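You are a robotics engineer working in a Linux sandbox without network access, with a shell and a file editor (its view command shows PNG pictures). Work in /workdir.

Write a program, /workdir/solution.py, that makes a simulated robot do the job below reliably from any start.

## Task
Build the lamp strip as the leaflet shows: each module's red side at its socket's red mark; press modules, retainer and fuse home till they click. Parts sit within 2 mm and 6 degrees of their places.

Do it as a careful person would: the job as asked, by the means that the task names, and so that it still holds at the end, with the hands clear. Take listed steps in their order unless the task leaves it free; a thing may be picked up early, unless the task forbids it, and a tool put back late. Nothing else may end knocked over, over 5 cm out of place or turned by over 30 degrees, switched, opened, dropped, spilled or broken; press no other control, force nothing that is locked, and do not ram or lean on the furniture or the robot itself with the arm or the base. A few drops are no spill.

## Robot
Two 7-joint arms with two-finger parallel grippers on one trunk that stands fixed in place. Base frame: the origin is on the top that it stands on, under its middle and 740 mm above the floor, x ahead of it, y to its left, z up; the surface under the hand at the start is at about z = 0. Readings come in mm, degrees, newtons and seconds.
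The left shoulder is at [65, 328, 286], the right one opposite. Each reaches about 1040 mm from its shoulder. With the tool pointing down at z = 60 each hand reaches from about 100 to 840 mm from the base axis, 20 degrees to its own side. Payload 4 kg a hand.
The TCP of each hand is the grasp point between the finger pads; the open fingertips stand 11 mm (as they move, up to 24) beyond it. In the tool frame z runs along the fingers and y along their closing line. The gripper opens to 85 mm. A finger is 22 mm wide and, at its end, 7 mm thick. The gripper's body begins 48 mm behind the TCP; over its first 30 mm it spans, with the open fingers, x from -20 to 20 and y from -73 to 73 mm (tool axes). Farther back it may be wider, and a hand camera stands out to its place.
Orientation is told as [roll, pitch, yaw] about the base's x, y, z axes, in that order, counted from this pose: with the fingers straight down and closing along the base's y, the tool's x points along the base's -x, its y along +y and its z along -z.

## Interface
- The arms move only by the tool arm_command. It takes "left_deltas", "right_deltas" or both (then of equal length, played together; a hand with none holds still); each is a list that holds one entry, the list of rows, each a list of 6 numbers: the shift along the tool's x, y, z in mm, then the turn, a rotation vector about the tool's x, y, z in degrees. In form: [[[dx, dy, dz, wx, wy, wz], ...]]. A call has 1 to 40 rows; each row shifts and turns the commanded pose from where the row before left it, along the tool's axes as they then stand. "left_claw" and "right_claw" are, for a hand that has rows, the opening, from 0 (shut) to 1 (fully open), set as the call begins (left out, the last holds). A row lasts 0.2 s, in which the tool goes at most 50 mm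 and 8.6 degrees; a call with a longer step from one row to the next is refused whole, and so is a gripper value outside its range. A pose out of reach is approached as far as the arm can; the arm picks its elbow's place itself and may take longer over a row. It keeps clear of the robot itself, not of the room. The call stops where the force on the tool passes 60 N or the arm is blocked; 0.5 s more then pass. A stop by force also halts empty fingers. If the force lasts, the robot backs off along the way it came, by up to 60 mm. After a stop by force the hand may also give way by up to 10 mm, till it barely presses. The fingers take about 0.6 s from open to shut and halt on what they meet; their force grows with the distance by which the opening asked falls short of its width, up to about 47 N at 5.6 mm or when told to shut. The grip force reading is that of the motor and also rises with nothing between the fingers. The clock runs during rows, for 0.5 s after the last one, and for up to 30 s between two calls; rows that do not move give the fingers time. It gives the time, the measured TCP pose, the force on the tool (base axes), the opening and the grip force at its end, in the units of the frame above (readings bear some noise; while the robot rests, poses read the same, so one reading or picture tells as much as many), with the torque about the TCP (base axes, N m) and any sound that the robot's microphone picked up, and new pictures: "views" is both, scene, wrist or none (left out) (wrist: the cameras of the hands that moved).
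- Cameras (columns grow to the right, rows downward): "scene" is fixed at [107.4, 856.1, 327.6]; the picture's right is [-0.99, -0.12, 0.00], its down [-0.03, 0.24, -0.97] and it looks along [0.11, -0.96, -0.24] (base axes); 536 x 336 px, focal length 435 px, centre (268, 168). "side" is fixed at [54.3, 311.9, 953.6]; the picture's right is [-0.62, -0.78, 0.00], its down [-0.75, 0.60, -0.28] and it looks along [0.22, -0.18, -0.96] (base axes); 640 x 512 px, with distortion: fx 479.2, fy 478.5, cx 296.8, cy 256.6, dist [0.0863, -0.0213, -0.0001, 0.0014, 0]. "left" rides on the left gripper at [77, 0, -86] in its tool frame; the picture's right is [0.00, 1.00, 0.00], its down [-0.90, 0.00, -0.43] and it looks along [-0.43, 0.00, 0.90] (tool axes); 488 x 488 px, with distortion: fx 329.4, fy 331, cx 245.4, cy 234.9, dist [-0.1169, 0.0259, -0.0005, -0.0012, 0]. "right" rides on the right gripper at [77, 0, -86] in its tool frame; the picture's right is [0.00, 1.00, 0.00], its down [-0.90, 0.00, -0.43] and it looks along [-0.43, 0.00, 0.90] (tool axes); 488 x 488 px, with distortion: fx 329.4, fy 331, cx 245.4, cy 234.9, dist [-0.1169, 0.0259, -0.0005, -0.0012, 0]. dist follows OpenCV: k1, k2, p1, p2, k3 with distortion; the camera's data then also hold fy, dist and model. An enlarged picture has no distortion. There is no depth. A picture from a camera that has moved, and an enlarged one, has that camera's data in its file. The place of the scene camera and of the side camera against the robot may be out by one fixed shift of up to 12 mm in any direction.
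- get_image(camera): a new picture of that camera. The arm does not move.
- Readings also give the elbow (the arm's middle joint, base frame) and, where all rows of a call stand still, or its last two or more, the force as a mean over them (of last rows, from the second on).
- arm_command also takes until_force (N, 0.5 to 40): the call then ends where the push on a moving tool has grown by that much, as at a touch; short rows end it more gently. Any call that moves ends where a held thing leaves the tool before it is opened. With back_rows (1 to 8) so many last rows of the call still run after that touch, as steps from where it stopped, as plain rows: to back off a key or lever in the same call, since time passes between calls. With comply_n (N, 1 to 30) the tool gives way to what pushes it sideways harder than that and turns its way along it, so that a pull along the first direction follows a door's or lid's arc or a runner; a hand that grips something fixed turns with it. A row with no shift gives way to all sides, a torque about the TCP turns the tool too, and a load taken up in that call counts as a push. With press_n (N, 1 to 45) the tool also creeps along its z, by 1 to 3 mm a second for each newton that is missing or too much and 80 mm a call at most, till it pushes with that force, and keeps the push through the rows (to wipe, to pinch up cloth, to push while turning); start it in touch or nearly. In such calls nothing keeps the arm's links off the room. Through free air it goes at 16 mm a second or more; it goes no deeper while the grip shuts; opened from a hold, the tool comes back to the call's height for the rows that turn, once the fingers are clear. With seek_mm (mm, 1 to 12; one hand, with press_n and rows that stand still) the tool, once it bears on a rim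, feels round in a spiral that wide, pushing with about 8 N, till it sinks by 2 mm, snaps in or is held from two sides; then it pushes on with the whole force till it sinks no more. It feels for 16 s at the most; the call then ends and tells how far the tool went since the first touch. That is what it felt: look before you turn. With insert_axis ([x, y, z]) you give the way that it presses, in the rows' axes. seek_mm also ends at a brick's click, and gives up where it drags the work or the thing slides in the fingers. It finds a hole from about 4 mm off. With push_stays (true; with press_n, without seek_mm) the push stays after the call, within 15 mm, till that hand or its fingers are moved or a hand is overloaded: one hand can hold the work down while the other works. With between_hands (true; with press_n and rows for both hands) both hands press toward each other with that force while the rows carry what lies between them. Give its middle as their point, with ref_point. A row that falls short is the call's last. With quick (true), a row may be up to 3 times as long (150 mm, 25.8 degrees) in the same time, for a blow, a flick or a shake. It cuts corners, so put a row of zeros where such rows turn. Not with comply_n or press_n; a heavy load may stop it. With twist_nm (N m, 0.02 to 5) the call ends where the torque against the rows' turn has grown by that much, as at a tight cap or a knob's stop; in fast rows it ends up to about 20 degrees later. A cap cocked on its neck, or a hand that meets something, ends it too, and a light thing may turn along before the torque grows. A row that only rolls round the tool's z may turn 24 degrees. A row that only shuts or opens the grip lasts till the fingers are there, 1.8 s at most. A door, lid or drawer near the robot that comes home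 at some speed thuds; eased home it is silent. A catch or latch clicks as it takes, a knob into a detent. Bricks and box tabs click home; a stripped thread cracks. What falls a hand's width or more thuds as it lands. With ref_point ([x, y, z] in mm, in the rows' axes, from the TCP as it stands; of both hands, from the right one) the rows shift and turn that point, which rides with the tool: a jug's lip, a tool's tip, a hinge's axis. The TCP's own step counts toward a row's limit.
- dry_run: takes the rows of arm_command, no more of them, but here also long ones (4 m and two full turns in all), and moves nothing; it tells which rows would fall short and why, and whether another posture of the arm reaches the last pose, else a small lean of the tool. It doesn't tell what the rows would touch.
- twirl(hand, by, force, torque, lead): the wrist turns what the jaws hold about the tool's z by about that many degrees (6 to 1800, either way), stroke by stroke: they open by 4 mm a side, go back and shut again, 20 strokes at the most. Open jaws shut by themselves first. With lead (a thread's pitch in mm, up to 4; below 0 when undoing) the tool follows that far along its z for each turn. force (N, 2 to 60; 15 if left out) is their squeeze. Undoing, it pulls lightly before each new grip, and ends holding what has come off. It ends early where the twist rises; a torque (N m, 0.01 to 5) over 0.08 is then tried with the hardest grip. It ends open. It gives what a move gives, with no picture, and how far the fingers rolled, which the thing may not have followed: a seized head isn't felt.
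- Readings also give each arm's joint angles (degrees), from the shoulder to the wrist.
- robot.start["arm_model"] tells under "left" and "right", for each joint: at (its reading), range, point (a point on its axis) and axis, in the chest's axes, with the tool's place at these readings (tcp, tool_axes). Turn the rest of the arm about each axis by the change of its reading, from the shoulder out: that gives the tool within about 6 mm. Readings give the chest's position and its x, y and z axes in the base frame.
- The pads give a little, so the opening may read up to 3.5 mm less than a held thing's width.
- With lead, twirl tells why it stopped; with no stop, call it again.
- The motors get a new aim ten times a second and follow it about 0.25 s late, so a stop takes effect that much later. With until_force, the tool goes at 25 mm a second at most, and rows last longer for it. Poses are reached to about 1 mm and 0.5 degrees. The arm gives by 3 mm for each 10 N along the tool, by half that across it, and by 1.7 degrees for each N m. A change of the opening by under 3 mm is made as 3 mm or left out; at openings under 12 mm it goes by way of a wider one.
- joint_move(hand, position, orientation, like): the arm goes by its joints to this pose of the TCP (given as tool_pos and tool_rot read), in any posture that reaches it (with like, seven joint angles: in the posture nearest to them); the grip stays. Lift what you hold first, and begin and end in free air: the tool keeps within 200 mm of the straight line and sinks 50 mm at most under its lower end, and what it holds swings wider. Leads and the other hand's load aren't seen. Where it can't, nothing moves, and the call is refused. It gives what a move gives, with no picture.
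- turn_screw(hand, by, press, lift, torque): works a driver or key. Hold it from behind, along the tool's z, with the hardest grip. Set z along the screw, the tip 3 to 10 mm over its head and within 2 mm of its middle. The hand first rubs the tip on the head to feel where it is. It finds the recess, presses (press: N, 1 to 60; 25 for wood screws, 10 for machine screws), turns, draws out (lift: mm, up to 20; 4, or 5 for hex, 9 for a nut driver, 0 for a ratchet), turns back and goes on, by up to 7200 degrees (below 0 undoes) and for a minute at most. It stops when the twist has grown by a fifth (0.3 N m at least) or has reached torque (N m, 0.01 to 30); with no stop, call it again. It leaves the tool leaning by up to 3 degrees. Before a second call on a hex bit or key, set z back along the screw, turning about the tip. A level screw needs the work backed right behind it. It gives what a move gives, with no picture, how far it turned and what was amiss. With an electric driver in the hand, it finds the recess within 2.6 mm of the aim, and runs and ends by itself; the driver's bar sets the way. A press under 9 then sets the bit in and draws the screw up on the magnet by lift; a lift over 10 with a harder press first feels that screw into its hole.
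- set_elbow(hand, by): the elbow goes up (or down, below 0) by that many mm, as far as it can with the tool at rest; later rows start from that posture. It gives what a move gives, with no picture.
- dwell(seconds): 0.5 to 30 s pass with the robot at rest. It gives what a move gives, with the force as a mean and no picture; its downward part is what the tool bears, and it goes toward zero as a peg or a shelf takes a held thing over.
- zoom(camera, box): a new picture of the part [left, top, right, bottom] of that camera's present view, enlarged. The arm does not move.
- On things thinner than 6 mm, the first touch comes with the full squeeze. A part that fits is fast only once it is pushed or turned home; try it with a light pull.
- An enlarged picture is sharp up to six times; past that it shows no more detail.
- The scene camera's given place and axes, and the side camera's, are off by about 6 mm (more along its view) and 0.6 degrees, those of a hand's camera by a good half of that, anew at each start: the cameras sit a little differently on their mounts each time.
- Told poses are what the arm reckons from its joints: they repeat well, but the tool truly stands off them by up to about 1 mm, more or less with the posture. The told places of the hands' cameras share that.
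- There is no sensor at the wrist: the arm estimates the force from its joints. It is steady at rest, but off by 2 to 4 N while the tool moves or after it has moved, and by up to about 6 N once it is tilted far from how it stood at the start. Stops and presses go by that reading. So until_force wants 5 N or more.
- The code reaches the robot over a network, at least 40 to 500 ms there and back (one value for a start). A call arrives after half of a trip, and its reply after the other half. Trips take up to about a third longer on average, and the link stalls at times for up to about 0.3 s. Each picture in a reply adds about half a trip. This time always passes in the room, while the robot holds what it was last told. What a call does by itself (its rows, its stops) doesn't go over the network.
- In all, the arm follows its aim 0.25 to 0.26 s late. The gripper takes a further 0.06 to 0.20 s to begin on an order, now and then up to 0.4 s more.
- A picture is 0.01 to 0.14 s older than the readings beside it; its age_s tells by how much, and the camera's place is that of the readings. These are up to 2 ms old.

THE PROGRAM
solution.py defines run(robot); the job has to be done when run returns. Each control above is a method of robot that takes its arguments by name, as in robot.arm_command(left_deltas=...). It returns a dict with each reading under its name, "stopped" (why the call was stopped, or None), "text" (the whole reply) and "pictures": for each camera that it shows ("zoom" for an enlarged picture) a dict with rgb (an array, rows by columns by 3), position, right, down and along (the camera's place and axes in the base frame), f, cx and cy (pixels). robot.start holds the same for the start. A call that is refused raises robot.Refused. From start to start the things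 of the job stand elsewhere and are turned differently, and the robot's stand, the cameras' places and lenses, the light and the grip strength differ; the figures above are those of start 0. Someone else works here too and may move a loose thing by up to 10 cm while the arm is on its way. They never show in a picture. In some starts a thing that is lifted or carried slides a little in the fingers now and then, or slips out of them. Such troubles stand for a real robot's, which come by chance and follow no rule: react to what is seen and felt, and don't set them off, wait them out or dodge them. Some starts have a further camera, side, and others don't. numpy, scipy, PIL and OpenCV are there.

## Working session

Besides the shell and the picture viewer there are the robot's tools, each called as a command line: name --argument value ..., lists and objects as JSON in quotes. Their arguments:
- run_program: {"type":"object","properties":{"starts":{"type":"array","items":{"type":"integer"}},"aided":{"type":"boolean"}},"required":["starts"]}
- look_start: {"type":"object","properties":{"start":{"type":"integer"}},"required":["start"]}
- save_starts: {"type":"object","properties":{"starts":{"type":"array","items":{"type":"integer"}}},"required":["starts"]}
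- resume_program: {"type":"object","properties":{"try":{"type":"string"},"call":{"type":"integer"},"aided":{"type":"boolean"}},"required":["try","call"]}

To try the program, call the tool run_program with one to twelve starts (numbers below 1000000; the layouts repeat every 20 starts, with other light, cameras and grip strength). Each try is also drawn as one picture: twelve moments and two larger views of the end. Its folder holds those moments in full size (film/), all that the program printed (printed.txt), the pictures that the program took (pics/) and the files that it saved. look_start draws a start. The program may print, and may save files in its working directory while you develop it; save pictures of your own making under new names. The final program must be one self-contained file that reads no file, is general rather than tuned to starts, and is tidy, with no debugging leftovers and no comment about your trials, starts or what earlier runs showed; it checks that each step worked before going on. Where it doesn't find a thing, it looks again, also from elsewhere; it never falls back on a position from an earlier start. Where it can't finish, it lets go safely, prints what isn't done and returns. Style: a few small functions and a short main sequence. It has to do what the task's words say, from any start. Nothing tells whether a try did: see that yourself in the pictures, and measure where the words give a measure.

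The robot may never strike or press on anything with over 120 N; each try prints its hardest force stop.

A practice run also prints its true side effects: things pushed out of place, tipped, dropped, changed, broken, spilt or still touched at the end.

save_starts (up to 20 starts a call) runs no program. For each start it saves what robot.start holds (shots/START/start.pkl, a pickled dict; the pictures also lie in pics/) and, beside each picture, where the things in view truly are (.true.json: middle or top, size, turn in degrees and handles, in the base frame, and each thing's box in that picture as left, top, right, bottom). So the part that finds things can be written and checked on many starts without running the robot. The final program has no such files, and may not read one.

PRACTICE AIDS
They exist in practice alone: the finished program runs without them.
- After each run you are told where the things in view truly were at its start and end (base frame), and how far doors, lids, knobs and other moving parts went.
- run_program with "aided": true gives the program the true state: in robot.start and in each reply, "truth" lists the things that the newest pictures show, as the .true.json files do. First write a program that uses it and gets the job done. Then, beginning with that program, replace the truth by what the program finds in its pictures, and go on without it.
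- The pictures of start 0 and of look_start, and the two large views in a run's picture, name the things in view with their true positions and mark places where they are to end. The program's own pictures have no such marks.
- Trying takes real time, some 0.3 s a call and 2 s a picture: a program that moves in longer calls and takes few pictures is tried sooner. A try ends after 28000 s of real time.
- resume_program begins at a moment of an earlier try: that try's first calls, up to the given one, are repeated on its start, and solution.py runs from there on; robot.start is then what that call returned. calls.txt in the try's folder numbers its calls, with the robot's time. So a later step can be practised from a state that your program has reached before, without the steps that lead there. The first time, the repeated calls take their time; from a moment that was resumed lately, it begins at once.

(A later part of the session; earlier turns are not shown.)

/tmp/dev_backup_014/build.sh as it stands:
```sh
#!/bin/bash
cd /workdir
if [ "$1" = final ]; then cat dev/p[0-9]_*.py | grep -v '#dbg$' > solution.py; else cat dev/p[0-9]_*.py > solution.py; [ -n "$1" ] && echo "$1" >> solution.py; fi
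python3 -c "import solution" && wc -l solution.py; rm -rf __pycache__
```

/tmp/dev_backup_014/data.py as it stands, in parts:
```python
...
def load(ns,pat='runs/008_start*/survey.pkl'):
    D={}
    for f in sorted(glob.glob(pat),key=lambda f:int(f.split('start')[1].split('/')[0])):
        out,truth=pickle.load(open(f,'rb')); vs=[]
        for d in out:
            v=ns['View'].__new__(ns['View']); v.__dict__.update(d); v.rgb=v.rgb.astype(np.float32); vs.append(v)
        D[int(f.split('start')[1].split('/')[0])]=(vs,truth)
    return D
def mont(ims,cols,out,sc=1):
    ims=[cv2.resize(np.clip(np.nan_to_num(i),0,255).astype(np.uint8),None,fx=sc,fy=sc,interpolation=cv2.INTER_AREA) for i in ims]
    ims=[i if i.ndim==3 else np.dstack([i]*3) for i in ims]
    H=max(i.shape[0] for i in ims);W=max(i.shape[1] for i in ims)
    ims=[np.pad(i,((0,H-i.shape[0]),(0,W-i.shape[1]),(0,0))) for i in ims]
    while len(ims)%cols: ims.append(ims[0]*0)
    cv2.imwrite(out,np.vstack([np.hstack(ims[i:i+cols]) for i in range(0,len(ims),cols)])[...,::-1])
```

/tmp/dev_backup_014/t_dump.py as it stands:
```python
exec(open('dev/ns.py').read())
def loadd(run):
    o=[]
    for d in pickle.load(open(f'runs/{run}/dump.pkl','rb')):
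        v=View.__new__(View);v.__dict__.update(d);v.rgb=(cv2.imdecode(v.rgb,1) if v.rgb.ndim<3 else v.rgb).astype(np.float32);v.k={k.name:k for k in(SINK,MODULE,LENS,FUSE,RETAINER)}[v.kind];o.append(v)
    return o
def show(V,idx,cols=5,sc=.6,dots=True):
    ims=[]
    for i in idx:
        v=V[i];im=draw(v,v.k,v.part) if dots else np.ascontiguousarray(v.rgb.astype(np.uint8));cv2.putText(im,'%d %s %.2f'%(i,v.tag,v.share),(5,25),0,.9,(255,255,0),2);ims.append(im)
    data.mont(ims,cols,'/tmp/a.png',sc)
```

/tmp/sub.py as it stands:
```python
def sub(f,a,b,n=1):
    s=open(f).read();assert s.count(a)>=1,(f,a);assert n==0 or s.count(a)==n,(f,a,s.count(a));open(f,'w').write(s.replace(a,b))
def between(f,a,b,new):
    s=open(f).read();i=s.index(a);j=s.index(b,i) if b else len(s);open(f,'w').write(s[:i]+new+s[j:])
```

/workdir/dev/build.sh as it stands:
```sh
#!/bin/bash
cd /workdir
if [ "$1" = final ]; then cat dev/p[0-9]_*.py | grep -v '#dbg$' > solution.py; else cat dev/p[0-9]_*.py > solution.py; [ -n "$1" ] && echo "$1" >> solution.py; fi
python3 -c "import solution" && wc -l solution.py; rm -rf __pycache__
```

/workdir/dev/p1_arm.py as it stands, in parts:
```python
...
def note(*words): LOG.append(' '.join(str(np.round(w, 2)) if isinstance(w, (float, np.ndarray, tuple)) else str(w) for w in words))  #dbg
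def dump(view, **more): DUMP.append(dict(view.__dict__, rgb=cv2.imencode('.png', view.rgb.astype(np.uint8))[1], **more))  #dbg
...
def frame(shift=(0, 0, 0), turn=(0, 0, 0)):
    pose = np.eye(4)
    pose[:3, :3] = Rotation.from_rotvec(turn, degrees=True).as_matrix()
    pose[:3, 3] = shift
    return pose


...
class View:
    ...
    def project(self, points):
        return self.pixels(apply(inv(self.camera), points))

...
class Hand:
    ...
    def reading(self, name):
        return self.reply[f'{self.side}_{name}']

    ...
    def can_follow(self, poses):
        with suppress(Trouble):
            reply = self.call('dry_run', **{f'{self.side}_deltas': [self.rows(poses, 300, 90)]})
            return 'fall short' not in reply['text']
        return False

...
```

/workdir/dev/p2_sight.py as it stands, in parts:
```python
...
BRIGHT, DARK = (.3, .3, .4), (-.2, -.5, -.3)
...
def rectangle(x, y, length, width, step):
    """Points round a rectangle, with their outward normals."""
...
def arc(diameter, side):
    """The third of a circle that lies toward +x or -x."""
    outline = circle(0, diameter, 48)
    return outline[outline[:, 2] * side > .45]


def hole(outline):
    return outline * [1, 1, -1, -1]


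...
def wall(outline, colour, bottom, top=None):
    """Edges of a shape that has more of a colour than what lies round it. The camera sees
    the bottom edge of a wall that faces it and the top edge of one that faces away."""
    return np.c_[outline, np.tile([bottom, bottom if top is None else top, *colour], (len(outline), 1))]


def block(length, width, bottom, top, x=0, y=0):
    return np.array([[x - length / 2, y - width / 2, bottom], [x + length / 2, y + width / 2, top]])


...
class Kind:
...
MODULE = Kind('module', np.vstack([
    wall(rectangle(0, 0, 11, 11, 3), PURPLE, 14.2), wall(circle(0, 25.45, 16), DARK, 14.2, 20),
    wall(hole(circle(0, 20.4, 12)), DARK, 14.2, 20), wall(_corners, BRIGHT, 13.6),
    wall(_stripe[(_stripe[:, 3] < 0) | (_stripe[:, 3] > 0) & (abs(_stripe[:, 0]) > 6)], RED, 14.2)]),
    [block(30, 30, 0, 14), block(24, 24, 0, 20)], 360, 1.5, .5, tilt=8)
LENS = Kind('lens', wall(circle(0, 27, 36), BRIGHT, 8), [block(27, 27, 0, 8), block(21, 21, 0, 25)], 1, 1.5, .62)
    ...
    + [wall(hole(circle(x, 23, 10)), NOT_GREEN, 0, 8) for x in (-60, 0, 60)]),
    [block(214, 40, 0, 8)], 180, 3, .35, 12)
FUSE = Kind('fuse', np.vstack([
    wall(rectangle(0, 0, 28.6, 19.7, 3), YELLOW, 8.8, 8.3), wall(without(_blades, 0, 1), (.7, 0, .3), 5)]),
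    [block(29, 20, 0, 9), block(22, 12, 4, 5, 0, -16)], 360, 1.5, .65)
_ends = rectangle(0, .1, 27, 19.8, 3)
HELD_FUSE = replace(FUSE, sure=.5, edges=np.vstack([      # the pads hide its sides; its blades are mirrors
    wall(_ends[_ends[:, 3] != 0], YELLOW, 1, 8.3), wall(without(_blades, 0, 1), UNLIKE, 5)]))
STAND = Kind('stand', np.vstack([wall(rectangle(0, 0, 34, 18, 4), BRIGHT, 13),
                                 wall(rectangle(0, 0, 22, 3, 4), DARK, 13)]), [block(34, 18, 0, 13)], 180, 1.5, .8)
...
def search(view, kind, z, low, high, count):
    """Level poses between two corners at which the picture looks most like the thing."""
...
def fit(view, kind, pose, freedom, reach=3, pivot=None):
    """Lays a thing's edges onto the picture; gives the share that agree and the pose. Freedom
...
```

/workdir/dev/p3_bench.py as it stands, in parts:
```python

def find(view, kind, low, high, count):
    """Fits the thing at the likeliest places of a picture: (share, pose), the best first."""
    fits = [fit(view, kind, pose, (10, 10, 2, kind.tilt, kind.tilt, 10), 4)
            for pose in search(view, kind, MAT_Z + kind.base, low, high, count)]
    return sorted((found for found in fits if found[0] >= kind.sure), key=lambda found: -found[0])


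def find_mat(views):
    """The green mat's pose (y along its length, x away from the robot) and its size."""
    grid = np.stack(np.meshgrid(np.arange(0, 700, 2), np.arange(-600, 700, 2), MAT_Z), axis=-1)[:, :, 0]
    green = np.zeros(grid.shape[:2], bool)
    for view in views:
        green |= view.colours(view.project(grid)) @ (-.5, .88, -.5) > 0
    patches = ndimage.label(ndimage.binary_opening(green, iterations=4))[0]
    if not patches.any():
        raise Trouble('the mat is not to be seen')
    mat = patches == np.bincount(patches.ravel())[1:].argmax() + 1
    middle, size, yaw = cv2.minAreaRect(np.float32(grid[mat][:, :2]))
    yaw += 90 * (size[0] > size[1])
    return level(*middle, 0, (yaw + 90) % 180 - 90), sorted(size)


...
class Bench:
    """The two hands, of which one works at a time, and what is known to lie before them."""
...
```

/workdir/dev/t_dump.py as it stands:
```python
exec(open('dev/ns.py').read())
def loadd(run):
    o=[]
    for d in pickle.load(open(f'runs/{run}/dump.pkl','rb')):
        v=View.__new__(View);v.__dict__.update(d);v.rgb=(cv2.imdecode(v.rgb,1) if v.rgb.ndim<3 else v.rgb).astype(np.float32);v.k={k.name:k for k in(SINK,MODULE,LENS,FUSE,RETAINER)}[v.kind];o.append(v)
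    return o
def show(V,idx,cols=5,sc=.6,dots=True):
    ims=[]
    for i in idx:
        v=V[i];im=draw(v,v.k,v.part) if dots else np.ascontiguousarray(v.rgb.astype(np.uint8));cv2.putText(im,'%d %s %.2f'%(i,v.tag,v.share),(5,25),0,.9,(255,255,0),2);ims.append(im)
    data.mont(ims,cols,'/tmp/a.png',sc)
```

```bash
cd /workdir; grep -E " (23[5-9]|24[0-2])\.[0-9] s" runs/020_start42/calls.txt; grep -E " (3[0-3][0-9])\.[0-9] s" runs/020_start35/calls.txt; cat > dev/resume_head.txt <<'E'

def resumed(robot):
    robot.start['arm_model'] = {s: {'point': [[60, y, -128]]} for s, y in (('left', 330), ('right', -330))}
    robot.start['chest position'] = [0, 0, 286]
    robot.start['pictures'] = {s: dict(f=329.4, dist=[-.1169], cx=245.4, cy=234.9) for s in ('left', 'right')}
    return Bench(robot)
E
python3 - <<'E'
exec(open('/tmp/sub.py').read())
sub('/workdir/dev/p1_arm.py',"            return 'fall short' not in reply['text']\n","            if 'fall short' in reply['text']: note('    DRY', reply['text'][:200], self.reading('joint angles'))  #dbg\n            return 'fall short' not in reply['text']\n")
E
```

```text
106 235.8 s arm_command
107 237.4 s arm_command
108 238.5 s arm_command
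109 238.6 s dry_run
110 241.0 s arm_command
111 241.1 s zoom
112 241.6 s zoom
113 241.8 s dry_run
114 242.0 s dry_run
115 242.1 s dry_run
113 300.2 s zoom
114 301.9 s arm_command
115 305.1 s arm_command
116 305.4 s zoom
117 306.9 s arm_command
118 307.2 s zoom
119 308.7 s arm_command
120 309.0 s zoom
121 311.7 s arm_command
122 312.1 s zoom
123 315.7 s arm_command
124 318.2 s arm_command
125 320.0 s arm_command
126 321.9 s arm_command
127 323.1 s arm_command
128 327.6 s dry_run
129 332.0 s arm_command
130 332.4 s zoom
131 333.3 s zoom
132 333.9 s dry_run
133 338.1 s dry_run
134 338.5 s dry_run
```

```bash
cd /workdir; dev/build.sh "$(cat dev/resume_head.txt)"'
def run(robot):
    b = resumed(robot); h = b.hands[0]
    print(h.pose[:3,3], h.reading("joint angles"), b.hands[1].reading("joint angles"), b.hands[1].reading("elbow"))
    part = level(209.3, 324.1, 6.8, -124.4); seat = level(244, 51, 38, -90)
    for g in GRASPS_TO_BUILD[MODULE]:
        take, leave = part @ g.pose, seat @ g.pose
        if h.strain(take) + h.strain(leave) < 20:
            for poses in (h.route(h.pose, take), h.route(h.pose, take) + h.route(take, leave)):
                rows = h.rows(poses, 300, 90)
                print(len(rows), np.round(h.joints(take)), robot.dry_run(right_deltas=[rows])["text"][:300])
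'
```

```text
1068 solution.py
```

resume_program --try "020_start42" --call 110

```text
start 42: the program ran to its end; ended at 242 s after 8 calls; force stops 0; side effects: none; picture: runs/021_start42/film.png
truly, at the start (base frame, mm): finned heat sink middle [245.0, 90.0, 40.0], turned -90.0 degrees; frosted lens middle [54.0, -94.0, 13.0], turned -40.0 degrees; frosted lens middle [303.0, -190.0, 19.0], turned 178.0 degrees; frosted lens middle [309.0, 172.0, 19.0], turned -168.0 degrees; white lamp module middle [174.0, 193.0, 16.0], turned 85.0 degrees; white lamp module middle [210.0, 323.0, 16.0], turned -124.0 degrees; white lamp module middle [355.0, 307.0, 16.0], turned -58.0 degrees; black lens retainer middle [365.0, 90.0, 22.0], turned -90.0 degrees; yellow blade fuse middle [399.0, -100.0, 11.0], turned -86.0 degrees; lamp strip leaflet middle [589.0, 103.0, 133.0], turned -90.0 degrees; lamp strip kit board middle [305.0, 90.0, 10.0], turned -90.0 degrees
truly, at the end (base frame, mm): finned heat sink middle [244.0, 89.0, 40.0], turned -90.0 degrees; frosted lens middle [54.0, -94.0, 13.0], turned -40.0 degrees; frosted lens middle [303.0, -190.0, 19.0], turned 178.0 degrees; frosted lens middle [309.0, 172.0, 19.0], turned -168.0 degrees; white lamp module middle [244.0, 109.0, 48.0], turned -90.0 degrees; white lamp module middle [210.0, 323.0, 16.0], turned -124.0 degrees; white lamp module middle [244.0, 169.0, 48.0], turned -90.0 degrees; black lens retainer middle [365.0, 90.0, 22.0], turned -90.0 degrees; yellow blade fuse middle [399.0, -100.0, 11.0], turned -86.0 degrees; beige work t-shirt middle [325.0, 686.0, 41.0], its own corners (two of the hem, then the upper outer ends) [[189.0, 730.0, 2.0], [325.0, 705.0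, 1.0], [239.0, 609.0, 3.0], [255.0, 765.0, 1.0]], the middle of its top edge [465.0, 677.0, 9.0], 13% lying open; lamp strip kit board middle [305.0, 90.0, 10.0], turned -90.0 degrees; lamp strip leaflet middle [589.0, 103.0, 133.0], turned -90.0 degrees
[209.7 322.8 134.2] [69.5, 59.3, -18.6, 43.7, 12.9, 77.4, -25.9] [-13.3, 20.5, 44.8, 92.1, -14.6, 73.6, 15.1] [206.0, 372.0, 677.9]
5 [ 77.  65.   0.  48.  -0.  68. 158.] right hand would fall short: row 2, 3, 4, 5 (row 2: the arm would meet the other arm; short by 4.0 mm and 23.0 degrees; another posture of the arm reaches the last pose)
13 [ 77.  65.   0.  48.  -0.  68. 158.] right hand would fall short: row 2, 3, 4, 5, 6, 7 (row 2: the arm would meet the other arm; short by 4.0 mm and 23.0 degrees; another posture of the arm reaches the last pose)
5 [  77.   65.    0.   48.   -0.   68. -112.] right hand would fall short: row 2, 3, 4 (row 2: the arm would meet the other arm; short by 4.0 mm and 12.0 degrees; another posture of the arm reaches the last pose)
10 [  77.   65.    0.   48.   -0.   68. -112.] right hand would fall short: row 2, 3, 4, 6 (row 2: the arm would meet the other arm; short by 4.0 mm and 12.0 degrees; another posture of the arm reaches the last pose)
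3 [ 77.  65.   0.  48.   0.  68. -22.] every row is in reach
8 [ 77.  65.   0.  48.   0.  68. -22.] right hand would fall short: row 4 (row 4: the arm would meet the other arm; short by 29.0 mm and 0.0 degrees; another posture of the arm reaches the last pose)
3 [77. 65.  0. 48. -0. 68. 68.] right hand would fall short: row 2 (row 2: the arm would meet the other arm; short by 1.0 mm and 49.0 degrees; another posture of the arm reaches the last pose)
8 [77. 65.  0. 48. -0. 68. 68.] right hand would fall short: row 2, 4 (row 2: the arm would meet the other arm; short by 1.0 mm and 49.0 degrees; another posture of the arm reaches the last pose)
```

```bash
cd /workdir; dev/build.sh
cat > dev/drops.py <<'E'
exec(open('dev/t_dump.py').read())
DROP={33:dict(lens=[(59,4,13),(291,52,51),(347,44,18)],module=[(225,88,21),(337,263,21),(298,175,53)]),
36:dict(lens=[(244,-414,13),(309,-93,19),(276,-184,18)],module=[(243,-11,53),(245,29,53),(275,114,48)]),
25:dict(lens=[(519,106,12),(254,-10,19),(417,-19,32)],module=[(256,94,16),(298,230,16),(331,134,64)]),
27:dict(lens=[(85,6,15),(410,-66,19),(467,13,13)],module=[(183,189,21),(321,31,22),(334,99,21)])}
DV={s:loadd(f'019_start{s}') for s in DROP}
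def crop(v,p,r=30,n=200):
    u=v.project(np.array(p,float));h=r*v.focal/norm(v.camera[:3,3]-p)
    if not(0<u[0]<488 and 0<u[1]<488): return None
    M=np.array([[n/2/h,0,n/2-u[0]*n/2/h],[0,n/2/h,n/2-u[1]*n/2/h]]);return cv2.warpAffine(v.rgb.astype(np.uint8),M,(n,n),flags=cv2.INTER_CUBIC),h
E
cat > /tmp/t.py <<'E'
exec(open('dev/drops.py').read())
ims=[]
for k in ('module','lens'):
  for s in DROP:
    for p in DROP[s][k]:
        V=[v for v in DV[s] if v.tag=='drop'][(0 if k=='module' else 3):][::-1]+[v for v in DV[s] if v.tag=='survey'][-4:]
        C=[c for c in (crop(v,p) for v in V) if c]; C.sort(key=lambda c:-c[1])
        i=min(1,len(C)-1)
        for c in ([C[0],C[i]] if C else [(np.zeros((200,200,3),np.uint8),0)]*2):
            im=c[0].copy();cv2.putText(im,f'{s} {p}',(2,14),0,.45,(255,255,0),1);ims.append(im)
data.mont(ims,8,'/tmp/a.png',1)
E
python3 /tmp/t.py
```

```text
1051 solution.py
```

View /tmp/a.png

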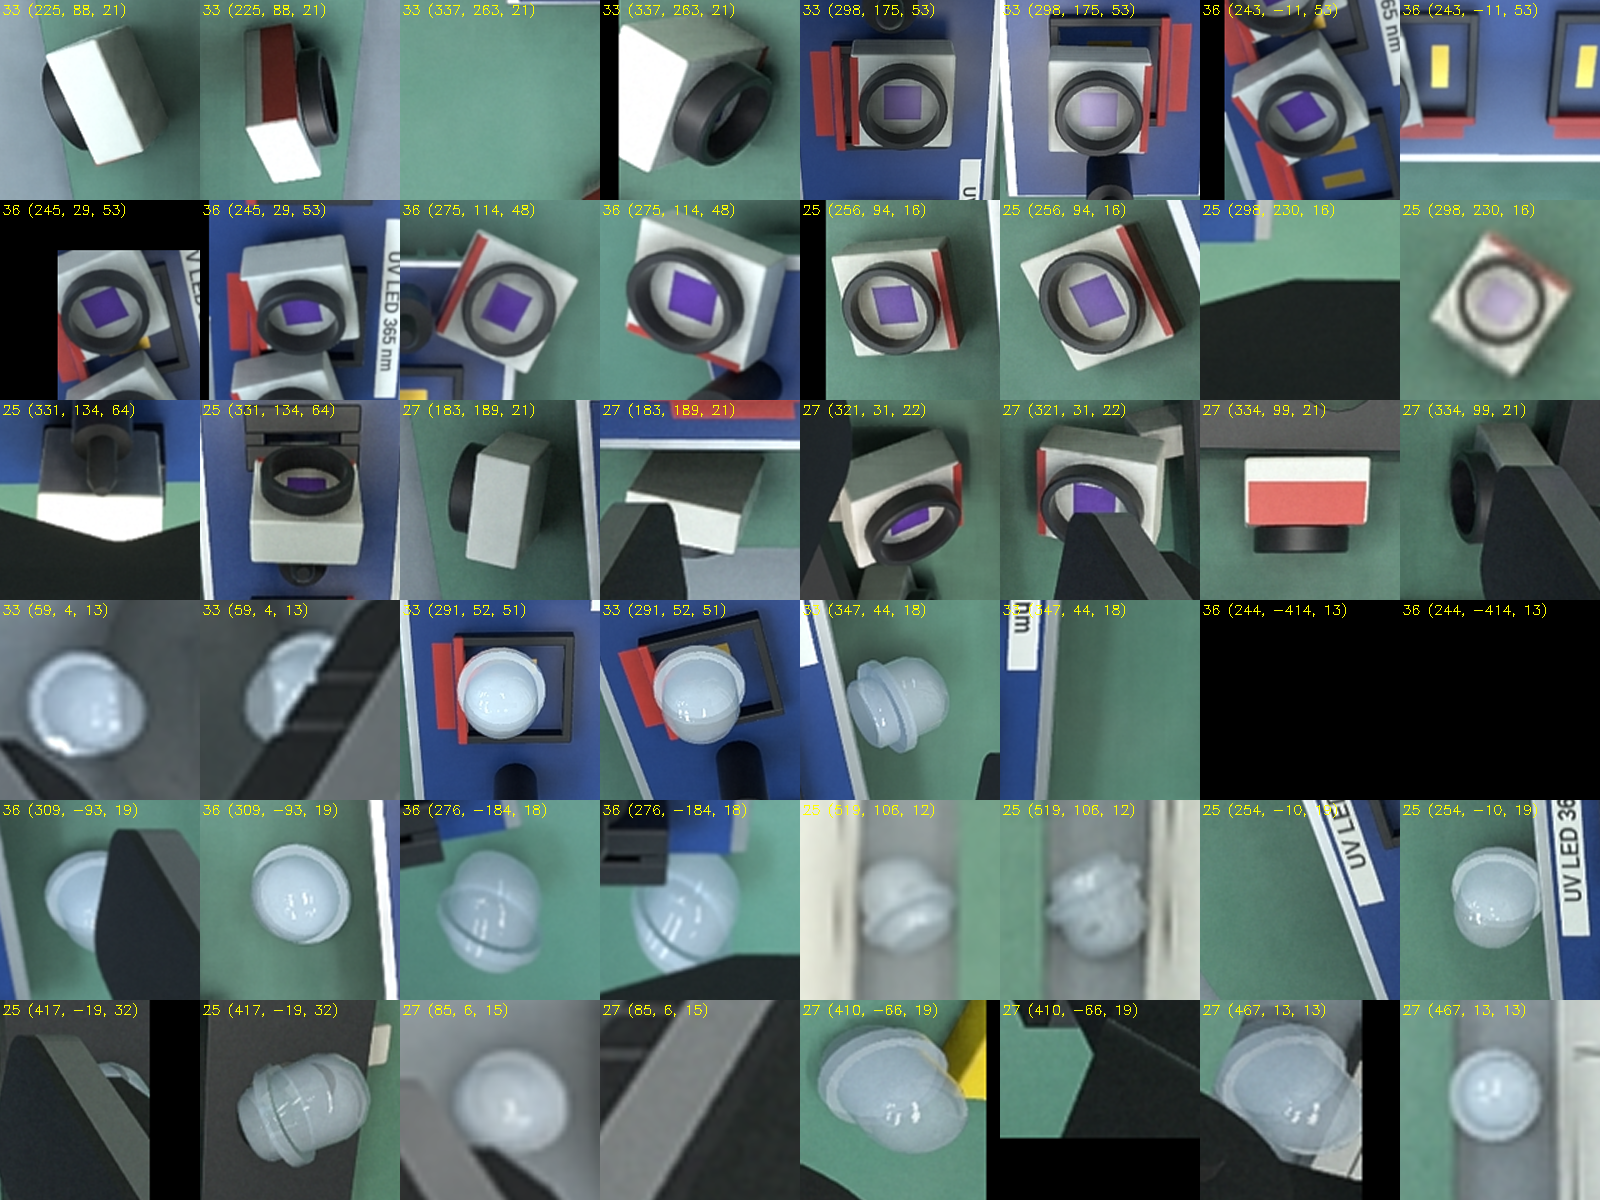

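```bash
cd /workdir; python3 - <<'E'
exec(open('/tmp/sub.py').read())
f='dev/p2_sight.py'
sub(f,'''def hole(outline):''','''def flanks(x, length, width):
    """The two sides of a rectangle that run along x."""
    outline = rectangle(x, 0, length, width, 2)
    return outline[outline[:, 3] != 0]


def hole(outline):''')
sub(f,'''STAND = Kind(''','''LYING_MODULE = Kind('module on its side', np.vstack([
    wall(rectangle(0, 0, 13.8, 29.7, 3), (1, -.3, 0), 29.8), wall(flanks(10.5, 6, 25.4), DARK, 12, 18),
    wall([(13, y, 1, 0) for y in (-5, -2.5, 0, 2.5, 5)], DARK, 2.8, 27.2)]),
    [block(20, 30, 0, 30, 3)], 360, 1.5, .65, tilt=8)
LYING_LENS = Kind('lens on its side', np.vstack([
    wall(arc(22.6, 1) + [1.2, 0, 0, 0], BRIGHT, 8.7, 14.2), wall(flanks(0, 8, 21.8), BRIGHT, 8.7, 14.2),
    wall(flanks(-5.8, 3, 27), BRIGHT, 10.5, 16.5), wall(flanks(-9.6, 4, 20), BRIGHT, 12, 17)]),
    [block(27, 27, 0, 27)], 360, 1.5, .65)
LYING = {MODULE: LYING_MODULE, LENS: LYING_LENS}
TOPPLED = {MODULE: frame((-7, 0, 15), (0, 90, 0)), LENS: frame((-12, 0, 15.2), (0, 106.7, 0))}
STAND = Kind(''')
sub(f,"[block(214, 40, 0, 8)], 180, 3, .35, 12)","[block(214, 40, 0, 8)], 180, 3, .35, 12, tilt=3)")
sub(f,"360, 1.5, .65)\n_ends","360, 1.5, .65, tilt=2)\n_ends")
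f='dev/p3_bench.py'
between(f,"def find(","def find_mat",'''def find(view, kind, z, low, high, count):
    """Fits the thing at the likeliest places of a picture; gives the share and the pose of each good fit."""
    fits = [fit(view, kind, pose, (10, 10, 3, kind.tilt, kind.tilt, 10), 4)
            for pose in search(view, kind, z, low, high, count)]
    return [(share, pose) for share, pose in fits if share >= kind.sure]


''')
E
cat > /tmp/t.py <<'E'
exec(open('dev/drops.py').read())
import time
OUT={}
for s in DROP:
    V=[v for v in DV[s] if v.tag=='survey'][-4:]
    for k,K in (('module',MODULE),('lens',LENS)):
        t=time.time();C=[]
        for vi,v in enumerate(V):
            for kind in (K,LYING[K]):
                for z in (4,39):
                    for sh,P in find(v,replace(kind,sure=.45),z,(0,-480),(560,560),8): C.append((sh,vi,kind is K,z,P))
        OUT[s,k]=C;print(s,k,round(time.time()-t),'s')
pickle.dump(OUT,open('/tmp/cands.pkl','wb'))
E
python3 /tmp/t.py; cat > /tmp/t2.py <<'E'
exec(open('dev/drops.py').read())
OUT=pickle.load(open('/tmp/cands.pkl','rb'))
for (s,k),C in OUT.items():
    V=[v for v in DV[s] if v.tag=='survey'][-4:];G=collections.defaultdict(list)
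    for sh,vi,up,z,P in sorted(C,key=lambda c:-c[0]):
        c=P[:3,3]+[0,0,12];d=[norm(V[vi].project(c)-V[vi].project(np.array(p,float))) for p in DROP[s][k]]
        key=DROP[s][k][int(np.argmin(d))] if min(d)<14 else 'false'
        G[key].append('%s%d:%.2f v%d z%d'%('U' if up else 'L',z,sh,vi,P[2,3])+(str(P[:2,3].round().astype(int)) if key=='false' else ''))
    for key in [*DROP[s][k],'false']: print(s,k[:3],key,' | '.join(G[key][:6]))
E
python3 /tmp/t2.py
```

```text
33 module 19 s
33 lens 11 s
36 module 20 s
36 lens 11 s
25 module 20 s
25 lens 11 s
27 module 20 s
27 lens 11 s
33 mod (225, 88, 21) L4:1.00 v3 z1 | L4:0.98 v1 z6 | L4:0.85 v2 z1 | L4:0.83 v0 z3 | L39:0.80 v0 z32 | L39:0.80 v1 z28
33 mod (337, 263, 21) L4:1.00 v0 z2 | L4:1.00 v1 z3 | L4:1.00 v2 z1 | L39:0.88 v1 z19 | L39:0.73 v2 z25 | L39:0.56 v0 z30
33 mod (298, 175, 53) U39:0.90 v0 z40 | L4:0.76 v3 z7 | U39:0.73 v2 z38 | L4:0.71 v3 z0 | L39:0.68 v3 z41 | U39:0.61 v1 z38
33 mod false L39:0.93 v2 z45[409 -89] | L39:0.88 v0 z31[406 -96] | L4:0.80 v0 z18[ 409 -103] | L4:0.80 v1 z6[225 302] | L4:0.80 v1 z2[309  93] | L39:0.76 v3 z35[271  40]
33 len (59, 4, 13) U4:0.81 v1 z3 | U39:0.81 v1 z38 | U39:0.81 v3 z38 | U4:0.78 v3 z3 | U4:0.75 v2 z3 | U39:0.75 v2 z38
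33 len (291, 52, 51) U39:0.86 v0 z38 | U39:0.83 v3 z38 | U4:0.81 v0 z19 | U39:0.75 v1 z38 | L39:0.70 v2 z40 | U39:0.69 v2 z38
33 len (347, 44, 18) L4:0.79 v1 z0 | L4:0.76 v0 z0 | U39:0.75 v2 z38 | L4:0.73 v2 z0 | L4:0.73 v3 z0 | L39:0.64 v1 z36
33 len false L4:0.79 v0 z6[299 179] | L4:0.70 v2 z3[285 188] | L39:0.64 v0 z36[298 174] | L4:0.58 v2 z2[294 113] | L39:0.58 v2 z36[299 176] | L4:0.55 v0 z0[ 421 -111]
36 mod (243, -11, 53) U39:0.80 v1 z43 | U39:0.79 v3 z40 | U39:0.73 v2 z42 | U39:0.71 v0 z39 | U4:0.64 v0 z18 | U4:0.64 v3 z25
36 mod (245, 29, 53) U39:0.81 v3 z37 | U39:0.74 v0 z38 | U4:0.71 v3 z18 | U39:0.70 v1 z39 | U4:0.61 v0 z23 | U39:0.60 v2 z37
36 mod (275, 114, 48) U39:0.89 v3 z35 | U4:0.79 v1 z18 | L39:0.78 v0 z31 | U4:0.74 v3 z19 | U39:0.73 v1 z36 | U39:0.73 v2 z39
36 mod false L39:0.90 v0 z40[ 373 -174] | L39:0.83 v3 z46[ 375 -187] | L39:0.80 v1 z46[ 357 -189] | L4:0.78 v3 z5[179 246] | L4:0.76 v1 z3[244 -37] | L4:0.76 v2 z11[288  -1]
36 len (244, -414, 13) 
36 len (309, -93, 19) U4:1.00 v1 z8 | U39:1.00 v1 z36 | U4:1.00 v3 z3 | U39:1.00 v3 z38 | U39:0.92 v2 z38 | U4:0.89 v2 z7
36 len (276, -184, 18) U39:0.67 v3 z38 | U4:0.61 v1 z3 | L4:0.61 v1 z1 | L4:0.61 v3 z0 | L39:0.55 v3 z40 | U4:0.47 v3 z3
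36 len false L4:0.76 v1 z2[235  -4] | L4:0.70 v2 z2[273 108] | L4:0.70 v3 z0[260 131] | L4:0.67 v0 z2[259 117] | L39:0.67 v2 z36[18 -6] | L39:0.61 v0 z35[269 117]
25 mod (256, 94, 16) U4:0.91 v2 z4 | U4:0.86 v0 z7 | U4:0.84 v3 z4 | U4:0.83 v1 z3 | U39:0.79 v0 z23 | L4:0.73 v2 z-1
25 mod (298, 230, 16) U4:0.86 v0 z5 | U4:0.84 v2 z5 | U4:0.80 v1 z4 | U39:0.74 v2 z25 | U39:0.70 v1 z24 | U39:0.64 v0 z28
25 mod (331, 134, 64) L39:0.98 v0 z46 | L39:0.88 v3 z48 | L39:0.83 v2 z36 | L4:0.80 v0 z8 | L39:0.76 v1 z43 | L4:0.76 v2 z12
25 mod false L39:0.83 v1 z43[ 409 -147] | L39:0.80 v1 z33[340 -38] | L39:0.78 v1 z36[359  64] | L4:0.78 v2 z6[333 -46] | L4:0.78 v3 z-4[285  36] | L39:0.76 v0 z43[ 391 -112]
25 len (519, 106, 12) U4:0.61 v2 z3 | U4:0.58 v0 z4 | U4:0.58 v1 z3 | L39:0.58 v0 z39 | L4:0.55 v0 z5
25 len (254, -10, 19) U4:0.97 v0 z5 | U39:0.97 v0 z38 | U39:0.89 v3 z38 | U4:0.81 v3 z3 | U4:0.69 v2 z3 | U39:0.69 v2 z38
25 len (417, -19, 32) L4:0.79 v3 z-1 | U39:0.72 v0 z38 | L4:0.67 v0 z4 | U39:0.67 v2 z38 | U39:0.64 v1 z38 | L4:0.61 v1 z0
25 len false L39:0.64 v3 z38[313  21] | U39:0.61 v3 z38[326 141] | U39:0.58 v1 z38[308 -35] | L4:0.58 v0 z4[ 415 -161] | L39:0.58 v2 z39[322 131] | U39:0.56 v2 z38[ 407 -143]
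27 mod (183, 189, 21) L4:0.83 v3 z0 | L4:0.80 v0 z6 | L4:0.80 v1 z-3 | L39:0.76 v0 z39 | L39:0.71 v1 z34 | L39:0.63 v3 z35
27 mod (321, 31, 22) U4:0.81 v3 z2 | U39:0.73 v3 z29 | U4:0.70 v0 z5 | U4:0.64 v2 z1 | L4:0.61 v2 z1 | U4:0.60 v1 z-1
27 mod (334, 99, 21) L4:1.00 v0 z5 | L4:1.00 v2 z5 | L4:1.00 v3 z5 | L4:0.93 v1 z4 | L39:0.93 v3 z26 | L39:0.88 v0 z23
27 mod false L39:0.93 v2 z45[363 -90] | L4:0.83 v0 z27[361 -95] | L39:0.80 v1 z50[375 -98] | L4:0.78 v2 z-4[264 125] | L39:0.78 v2 z47[227 100] | L39:0.76 v0 z44[353 -82]
27 len (85, 6, 15) L39:0.88 v2 z40 | U39:0.83 v3 z38 | U4:0.78 v3 z8 | U4:0.75 v1 z3 | L4:0.70 v1 z3 | L39:0.70 v1 z41
27 len (410, -66, 19) U4:1.00 v1 z6 | U39:1.00 v1 z38 | U39:1.00 v2 z38 | U4:0.97 v2 z3 | U39:0.92 v3 z38 | U4:0.86 v3 z4
27 len (467, 13, 13) U4:1.00 v1 z3 | U39:1.00 v1 z38 | U39:0.89 v2 z38 | U4:0.83 v2 z3 | L39:0.73 v1 z40 | L4:0.58 v1 z5
27 len false L4:0.70 v0 z3[245 111] | L39:0.64 v0 z38[478 -96] | U4:0.61 v1 z3[236 180] | U39:0.58 v3 z38[246 170] | L39:0.58 v0 z41[   5 -154] | L4:0.55 v0 z1[ 499 -113]
```

```bash
cd /workdir/dev; wc -l p*.py; cat p1_arm.py
```

```text
  273 p1_arm.py
  234 p2_sight.py
  153 p3_bench.py
  129 p4_grasp.py
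  278 p5_work.py
 1067 total
"""Builds the lamp strip: three modules, three lenses, the retainer, the fuse.

Lengths are in mm, angles in degrees; a pose is a 4 x 4 matrix in the base frame.
"""
import itertools
import re
from contextlib import suppress
from dataclasses import dataclass, replace
from functools import lru_cache

import cv2
import numpy as np
from numpy.linalg import inv, norm
from scipy import ndimage
from scipy.optimize import least_squares
from scipy.spatial.transform import Rotation


LOG, DUMP = [], []  #dbg
def note(*words): LOG.append(' '.join(str(np.round(w, 2)) if isinstance(w, (float, np.ndarray, tuple)) else str(w) for w in words))  #dbg
def dump(view, **more): DUMP.append(dict(view.__dict__, rgb=cv2.imencode('.png', view.rgb.astype(np.uint8))[1], **more))  #dbg
np.set_printoptions(suppress=True)  #dbg
class Trouble(Exception):
    """A step did not work out, and may be tried anew."""


class Stuck(Exception):
    """A part is in the strip but not rightly so."""


# ---------------------------------------------------------------- poses

def frame(shift=(0, 0, 0), turn=(0, 0, 0)):
    pose = np.eye(4)
    pose[:3, :3] = Rotation.from_rotvec(turn, degrees=True).as_matrix()
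    pose[:3, 3] = shift
    return pose


def level(x, y, z, yaw=0):
    return frame((x, y, z), (0, 0, yaw))


def raised(pose, by):
    return level(0, 0, by) @ pose


def apply(pose, points):
    return np.asarray(points, float) @ pose[:3, :3].T + pose[:3, 3]


def turn_of(pose):
    return Rotation.from_matrix(pose[:3, :3]).as_rotvec(degrees=True)


def offset(pose, goal):
    """Distance and angle between two poses."""
    change = inv(pose) @ goal
    return norm(change[:3, 3]), norm(turn_of(change))


def heading(vector):
    return np.degrees(np.arctan2(vector[1], vector[0]))


def wrap(angle):
    return (angle + 180) % 360 - 180


def pointing_down(position, yaw, lean=0):
    """Tool pose with its camera side toward yaw; lean swings the fingertips toward that side."""
    return level(*position, yaw) @ frame(turn=(0, -lean, 0)) @ frame(turn=(180, 0, 0))


def rows_between(start, goal, step, turn_step):
    """Rows that take the tool straight from start to goal."""
    change = inv(start) @ goal
    shift, turn = change[:3, 3], turn_of(change)
    count = int(np.ceil(max(norm(shift) / step, norm(turn) / turn_step, 1e-3)))
    return [(np.r_[apply(frame(turn=-turn * i / count), shift), turn] / count).tolist() for i in range(count)]


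# ---------------------------------------------------------------- arms

UPPER_ARM, FOREARM, WRIST_TO_TCP = 420.8, 314.4, 309.5
TOOL_TO_CAMERA = frame((77, 0, -86), (0, -25.5, 0)) @ level(0, 0, 0, 90)
PICTURE = 488
TRAVEL_Z = 135
STILL = [0.0] * 6


def on_high(pose):
    return raised(pose, max(0, TRAVEL_Z - pose[2, 3]))


class View:
    """An enlarged picture of a hand camera, with the poses of camera and tool."""

    def __init__(self, picture, mount):
        self.rgb = picture['rgb'].astype(np.float32)
        self.told = frame(picture['position'])
        axes = np.c_[picture['right'], picture['down'], picture['along']]
        self.told[:3, :3] = Rotation.from_matrix(axes).as_matrix()
        self.tool = self.told @ inv(TOOL_TO_CAMERA)
        self.camera = self.told @ mount
        self.focal = picture['f']
        self.centre = np.array([picture['cx'], picture['cy']]) - 0.5

    def pixels(self, seen):
        return seen[..., :2] / np.maximum(seen[..., 2:], 1) * self.focal + self.centre

    def project(self, points):
        return self.pixels(apply(inv(self.camera), points))

    def colours(self, pixels):
        """Colours at these pixels; NaN outside the picture."""
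        where = [pixels[..., 1], pixels[..., 0]]
        return np.stack([ndimage.map_coordinates(self.rgb[..., i], where, order=1, cval=np.nan)
                         for i in range(3)], axis=-1)


class Hand:
    def __init__(self, robot, side):
        self.robot, self.side, self.reply = robot, side, robot.start
        feet = {name: np.add(arm['point'][0], robot.start['chest position'])[:2]
                for name, arm in robot.start['arm_model'].items() if name in ('left', 'right')}
        self.shoulder = np.r_[feet[side], robot.start['chest position'][2]]
        self.posts = np.array([(0, 0), *feet.values()])     # the columns that bear trunk and arms
        self.outward = 1 if side == 'left' else -1
        self.mount = np.eye(4)
        self.heard = ''

    def call(self, control, **arguments):
        """Runs a control of the robot, and notes what was heard meanwhile."""
        try:
            reply = getattr(self.robot, control)(**arguments)
        except self.robot.Refused as refusal:
            raise Trouble(f'{control} was refused: {refusal}') from refusal
        self.heard += ''.join(re.findall('heard: .*', reply['text']))
        if 'heard' in reply['text'] or reply.get('stopped'): note('     >>', reply.get('clock'), str(reply.get('stopped')).split('; the commanded')[0], [l for l in reply['text'].splitlines() if 'heard' in l])  #dbg
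        return reply

    @property
    def clicked(self):
        """Whether a catch has snapped shut and not popped open again."""
        return self.heard.rfind('snap') > self.heard.rfind('pop')

    @property
    def twisted(self):
        """Whether the arm has left the posture with the elbow up."""
        _, lift, twist, *_ = self.reading('joint angles')
        return lift < 0 or abs(twist) > 75

    def reading(self, name):
        return self.reply[f'{self.side}_{name}']

    @property
    def pose(self):
        pose = frame(self.reading('tool_pos'))
        pose[:3, :3] = Rotation.from_euler('xyz', self.reading('tool_rot'), degrees=True).as_matrix()
        return pose @ frame(turn=(0, 180, 0))

    def joints(self, pose):
        """Joint angles for a pose with the elbow straight up, or None out of reach."""
        reach = pose[:3, 3] - WRIST_TO_TCP * pose[:3, 2] - self.shoulder
        far = norm(reach)
        if not 252 < far < 722:
            return None
        elbow = np.arccos((far ** 2 - UPPER_ARM ** 2 - FOREARM ** 2) / (2 * UPPER_ARM * FOREARM))
        lift = np.arccos(reach[2] / far) - np.arcsin(FOREARM * np.sin(elbow) / far)
        forearm = Rotation.from_euler('ZY', [np.radians(heading(reach)), lift + elbow]).as_matrix()
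        wrist = Rotation.from_matrix(forearm.T @ pose[:3, :3] * [-1, -1, 1])
        twist, bend, roll = wrist.as_euler('ZYZ', degrees=True)
        if abs(twist) > 90:
            twist, bend, roll = wrap(twist + 180), -bend, wrap(roll + 180)
        sign = self.outward
        return [-sign * heading(reach), np.degrees(lift), 0, np.degrees(elbow), sign * twist, bend, sign * roll]

    def strain(self, pose):
        """Small where the arm stands at ease in this pose; infinite near the ends of its joints."""
        angles = self.joints(pose)
        if angles is None or abs(angles[5]) > 113 or max(abs(angles[6]), abs(self.roll(pose))) > 160:
            return np.inf
        return float(np.sum((np.subtract(angles[3:], (90, 0, 45, 0)) / (50, 80, 70, 130)) ** 4))

    def bearing(self, position):
        return heading(position[:2] - self.shoulder[:2])

    def roll(self, pose):
        """How far the camera side is turned from pointing away from the shoulder."""
        return wrap(heading(pose[:3, 1]) + 90 - self.bearing(pose[:3, 3]))

    def route(self, start, goal):
        """Poses from start to goal, over the things on the table and clear of the wrist's stop."""
        ends = [on_high(start), on_high(goal)]
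        rolls = [self.roll(pose) for pose in ends]
        between = []
        if norm(ends[0][:3, 3] - ends[1][:3, 3]) > 150 or abs(rolls[0] - rolls[1]) > 90:
            for share in (1 / 3, 2 / 3):
                position = ends[0][:3, 3] * (1 - share) + ends[1][:3, 3] * share
                out = position[:2] - self.shoulder[:2]
                position[:2] += out * (np.clip(norm(out), 290, 660) / norm(out) - 1)
                yaw = self.bearing(position) + rolls[0] * (1 - share) + rolls[1] * share
                between.append(pointing_down(position, yaw))
        return [ends[0], *between, ends[1], goal]

    def rows(self, poses, step=35, turn_step=8):
        poses = [self.pose, *poses]
        return [row for a, b in zip(poses, poses[1:]) if not np.allclose(a, b, atol=1e-4)
                for row in rows_between(a, b, step, turn_step)]

    def can_follow(self, poses):
        with suppress(Trouble):
            reply = self.call('dry_run', **{f'{self.side}_deltas': [self.rows(poses, 300, 90)]})
            if 'fall short' in reply['text']: note('    DRY', reply['text'][:200], self.reading('joint angles'))  #dbg
            return 'fall short' not in reply['text']
        return False

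    def command(self, rows, gap=None, **options):
        """Plays rows; says whether they ran to their end."""
        if gap is not None:
            options[f'{self.side}_claw'] = float(np.clip(gap / 85, 0, 1))
        self.reply = self.call('arm_command', **{f'{self.side}_deltas': [rows]}, **options)
        return not self.reply['stopped']

    def move(self, *poses, step=35, **options):
        """Goes through the poses; says whether it came to the last one unhindered."""
        rows = self.rows(poses, step) or [STILL]
        if not all(self.command(rows[first:first + 40], **options) for first in range(0, len(rows), 40)):
            return False
        shift, turn = offset(self.pose, poses[-1])
        return shift < 20 and turn < 4

    def rise(self):
        """Goes up to the height for travel; hemmed in by a post, it first steps away from that."""
        for _ in range(4):
            if self.move(on_high(self.pose), step=15):
                return
            away = min(self.pose[:2, 3] - self.posts, key=norm)
            self.move(level(*away * 25 / norm(away), 0) @ self.pose, until_force=8)

    def travel(self, goal, **options):
        if not self.move(*self.route(self.pose, goal), **options):
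            raise Trouble(f'the {self.side} hand did not arrive ({self.reply["stopped"]})')

    def park(self):
        place = self.shoulder + [300, 300 * self.outward, 0]
        self.travel(pointing_down((*place[:2], 280), self.bearing(place)))

    def unfold(self):
        """Goes high up and there into the posture with the elbow straight up."""
        high = raised(self.pose, 380 - self.pose[2, 3])
        self.move(high)
        place = self.shoulder + [380, 0, 0]
        goal = pointing_down((*place[:2], 380), np.sign(self.roll(high)) * 90)
        angles = Rotation.from_matrix((goal @ frame(turn=(0, 180, 0)))[:3, :3]).as_euler('xyz', degrees=True)
        self.reply = self.call('joint_move', hand=self.side, position=goal[:3, 3].tolist(),
                               orientation=angles.tolist(), like=[float(a) for a in self.joints(goal)])

    def zoom(self, box=(0, 0, PICTURE, PICTURE)):
        reply = self.call('zoom', camera=self.side, box=[int(edge) for edge in box])
        return View(reply['pictures']['zoom'], self.mount)

    def look(self, point, radius):
        """A picture of what lies within radius of a point."""
        lens = self.robot.start['pictures'][self.side]
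        seen = apply(inv(self.pose @ TOOL_TO_CAMERA @ self.mount), point)
        slope = seen[:2] / seen[2]
        pixel = lens['f'] * slope * (1 + lens['dist'][0] * slope @ slope) + [lens['cx'], lens['cy']]
        half = np.clip(lens['f'] * radius / seen[2], PICTURE / 12, PICTURE / 2)
        pixel = np.clip(pixel, half, PICTURE - half)
        return self.zoom([*(pixel - half), *(pixel + half)])
```

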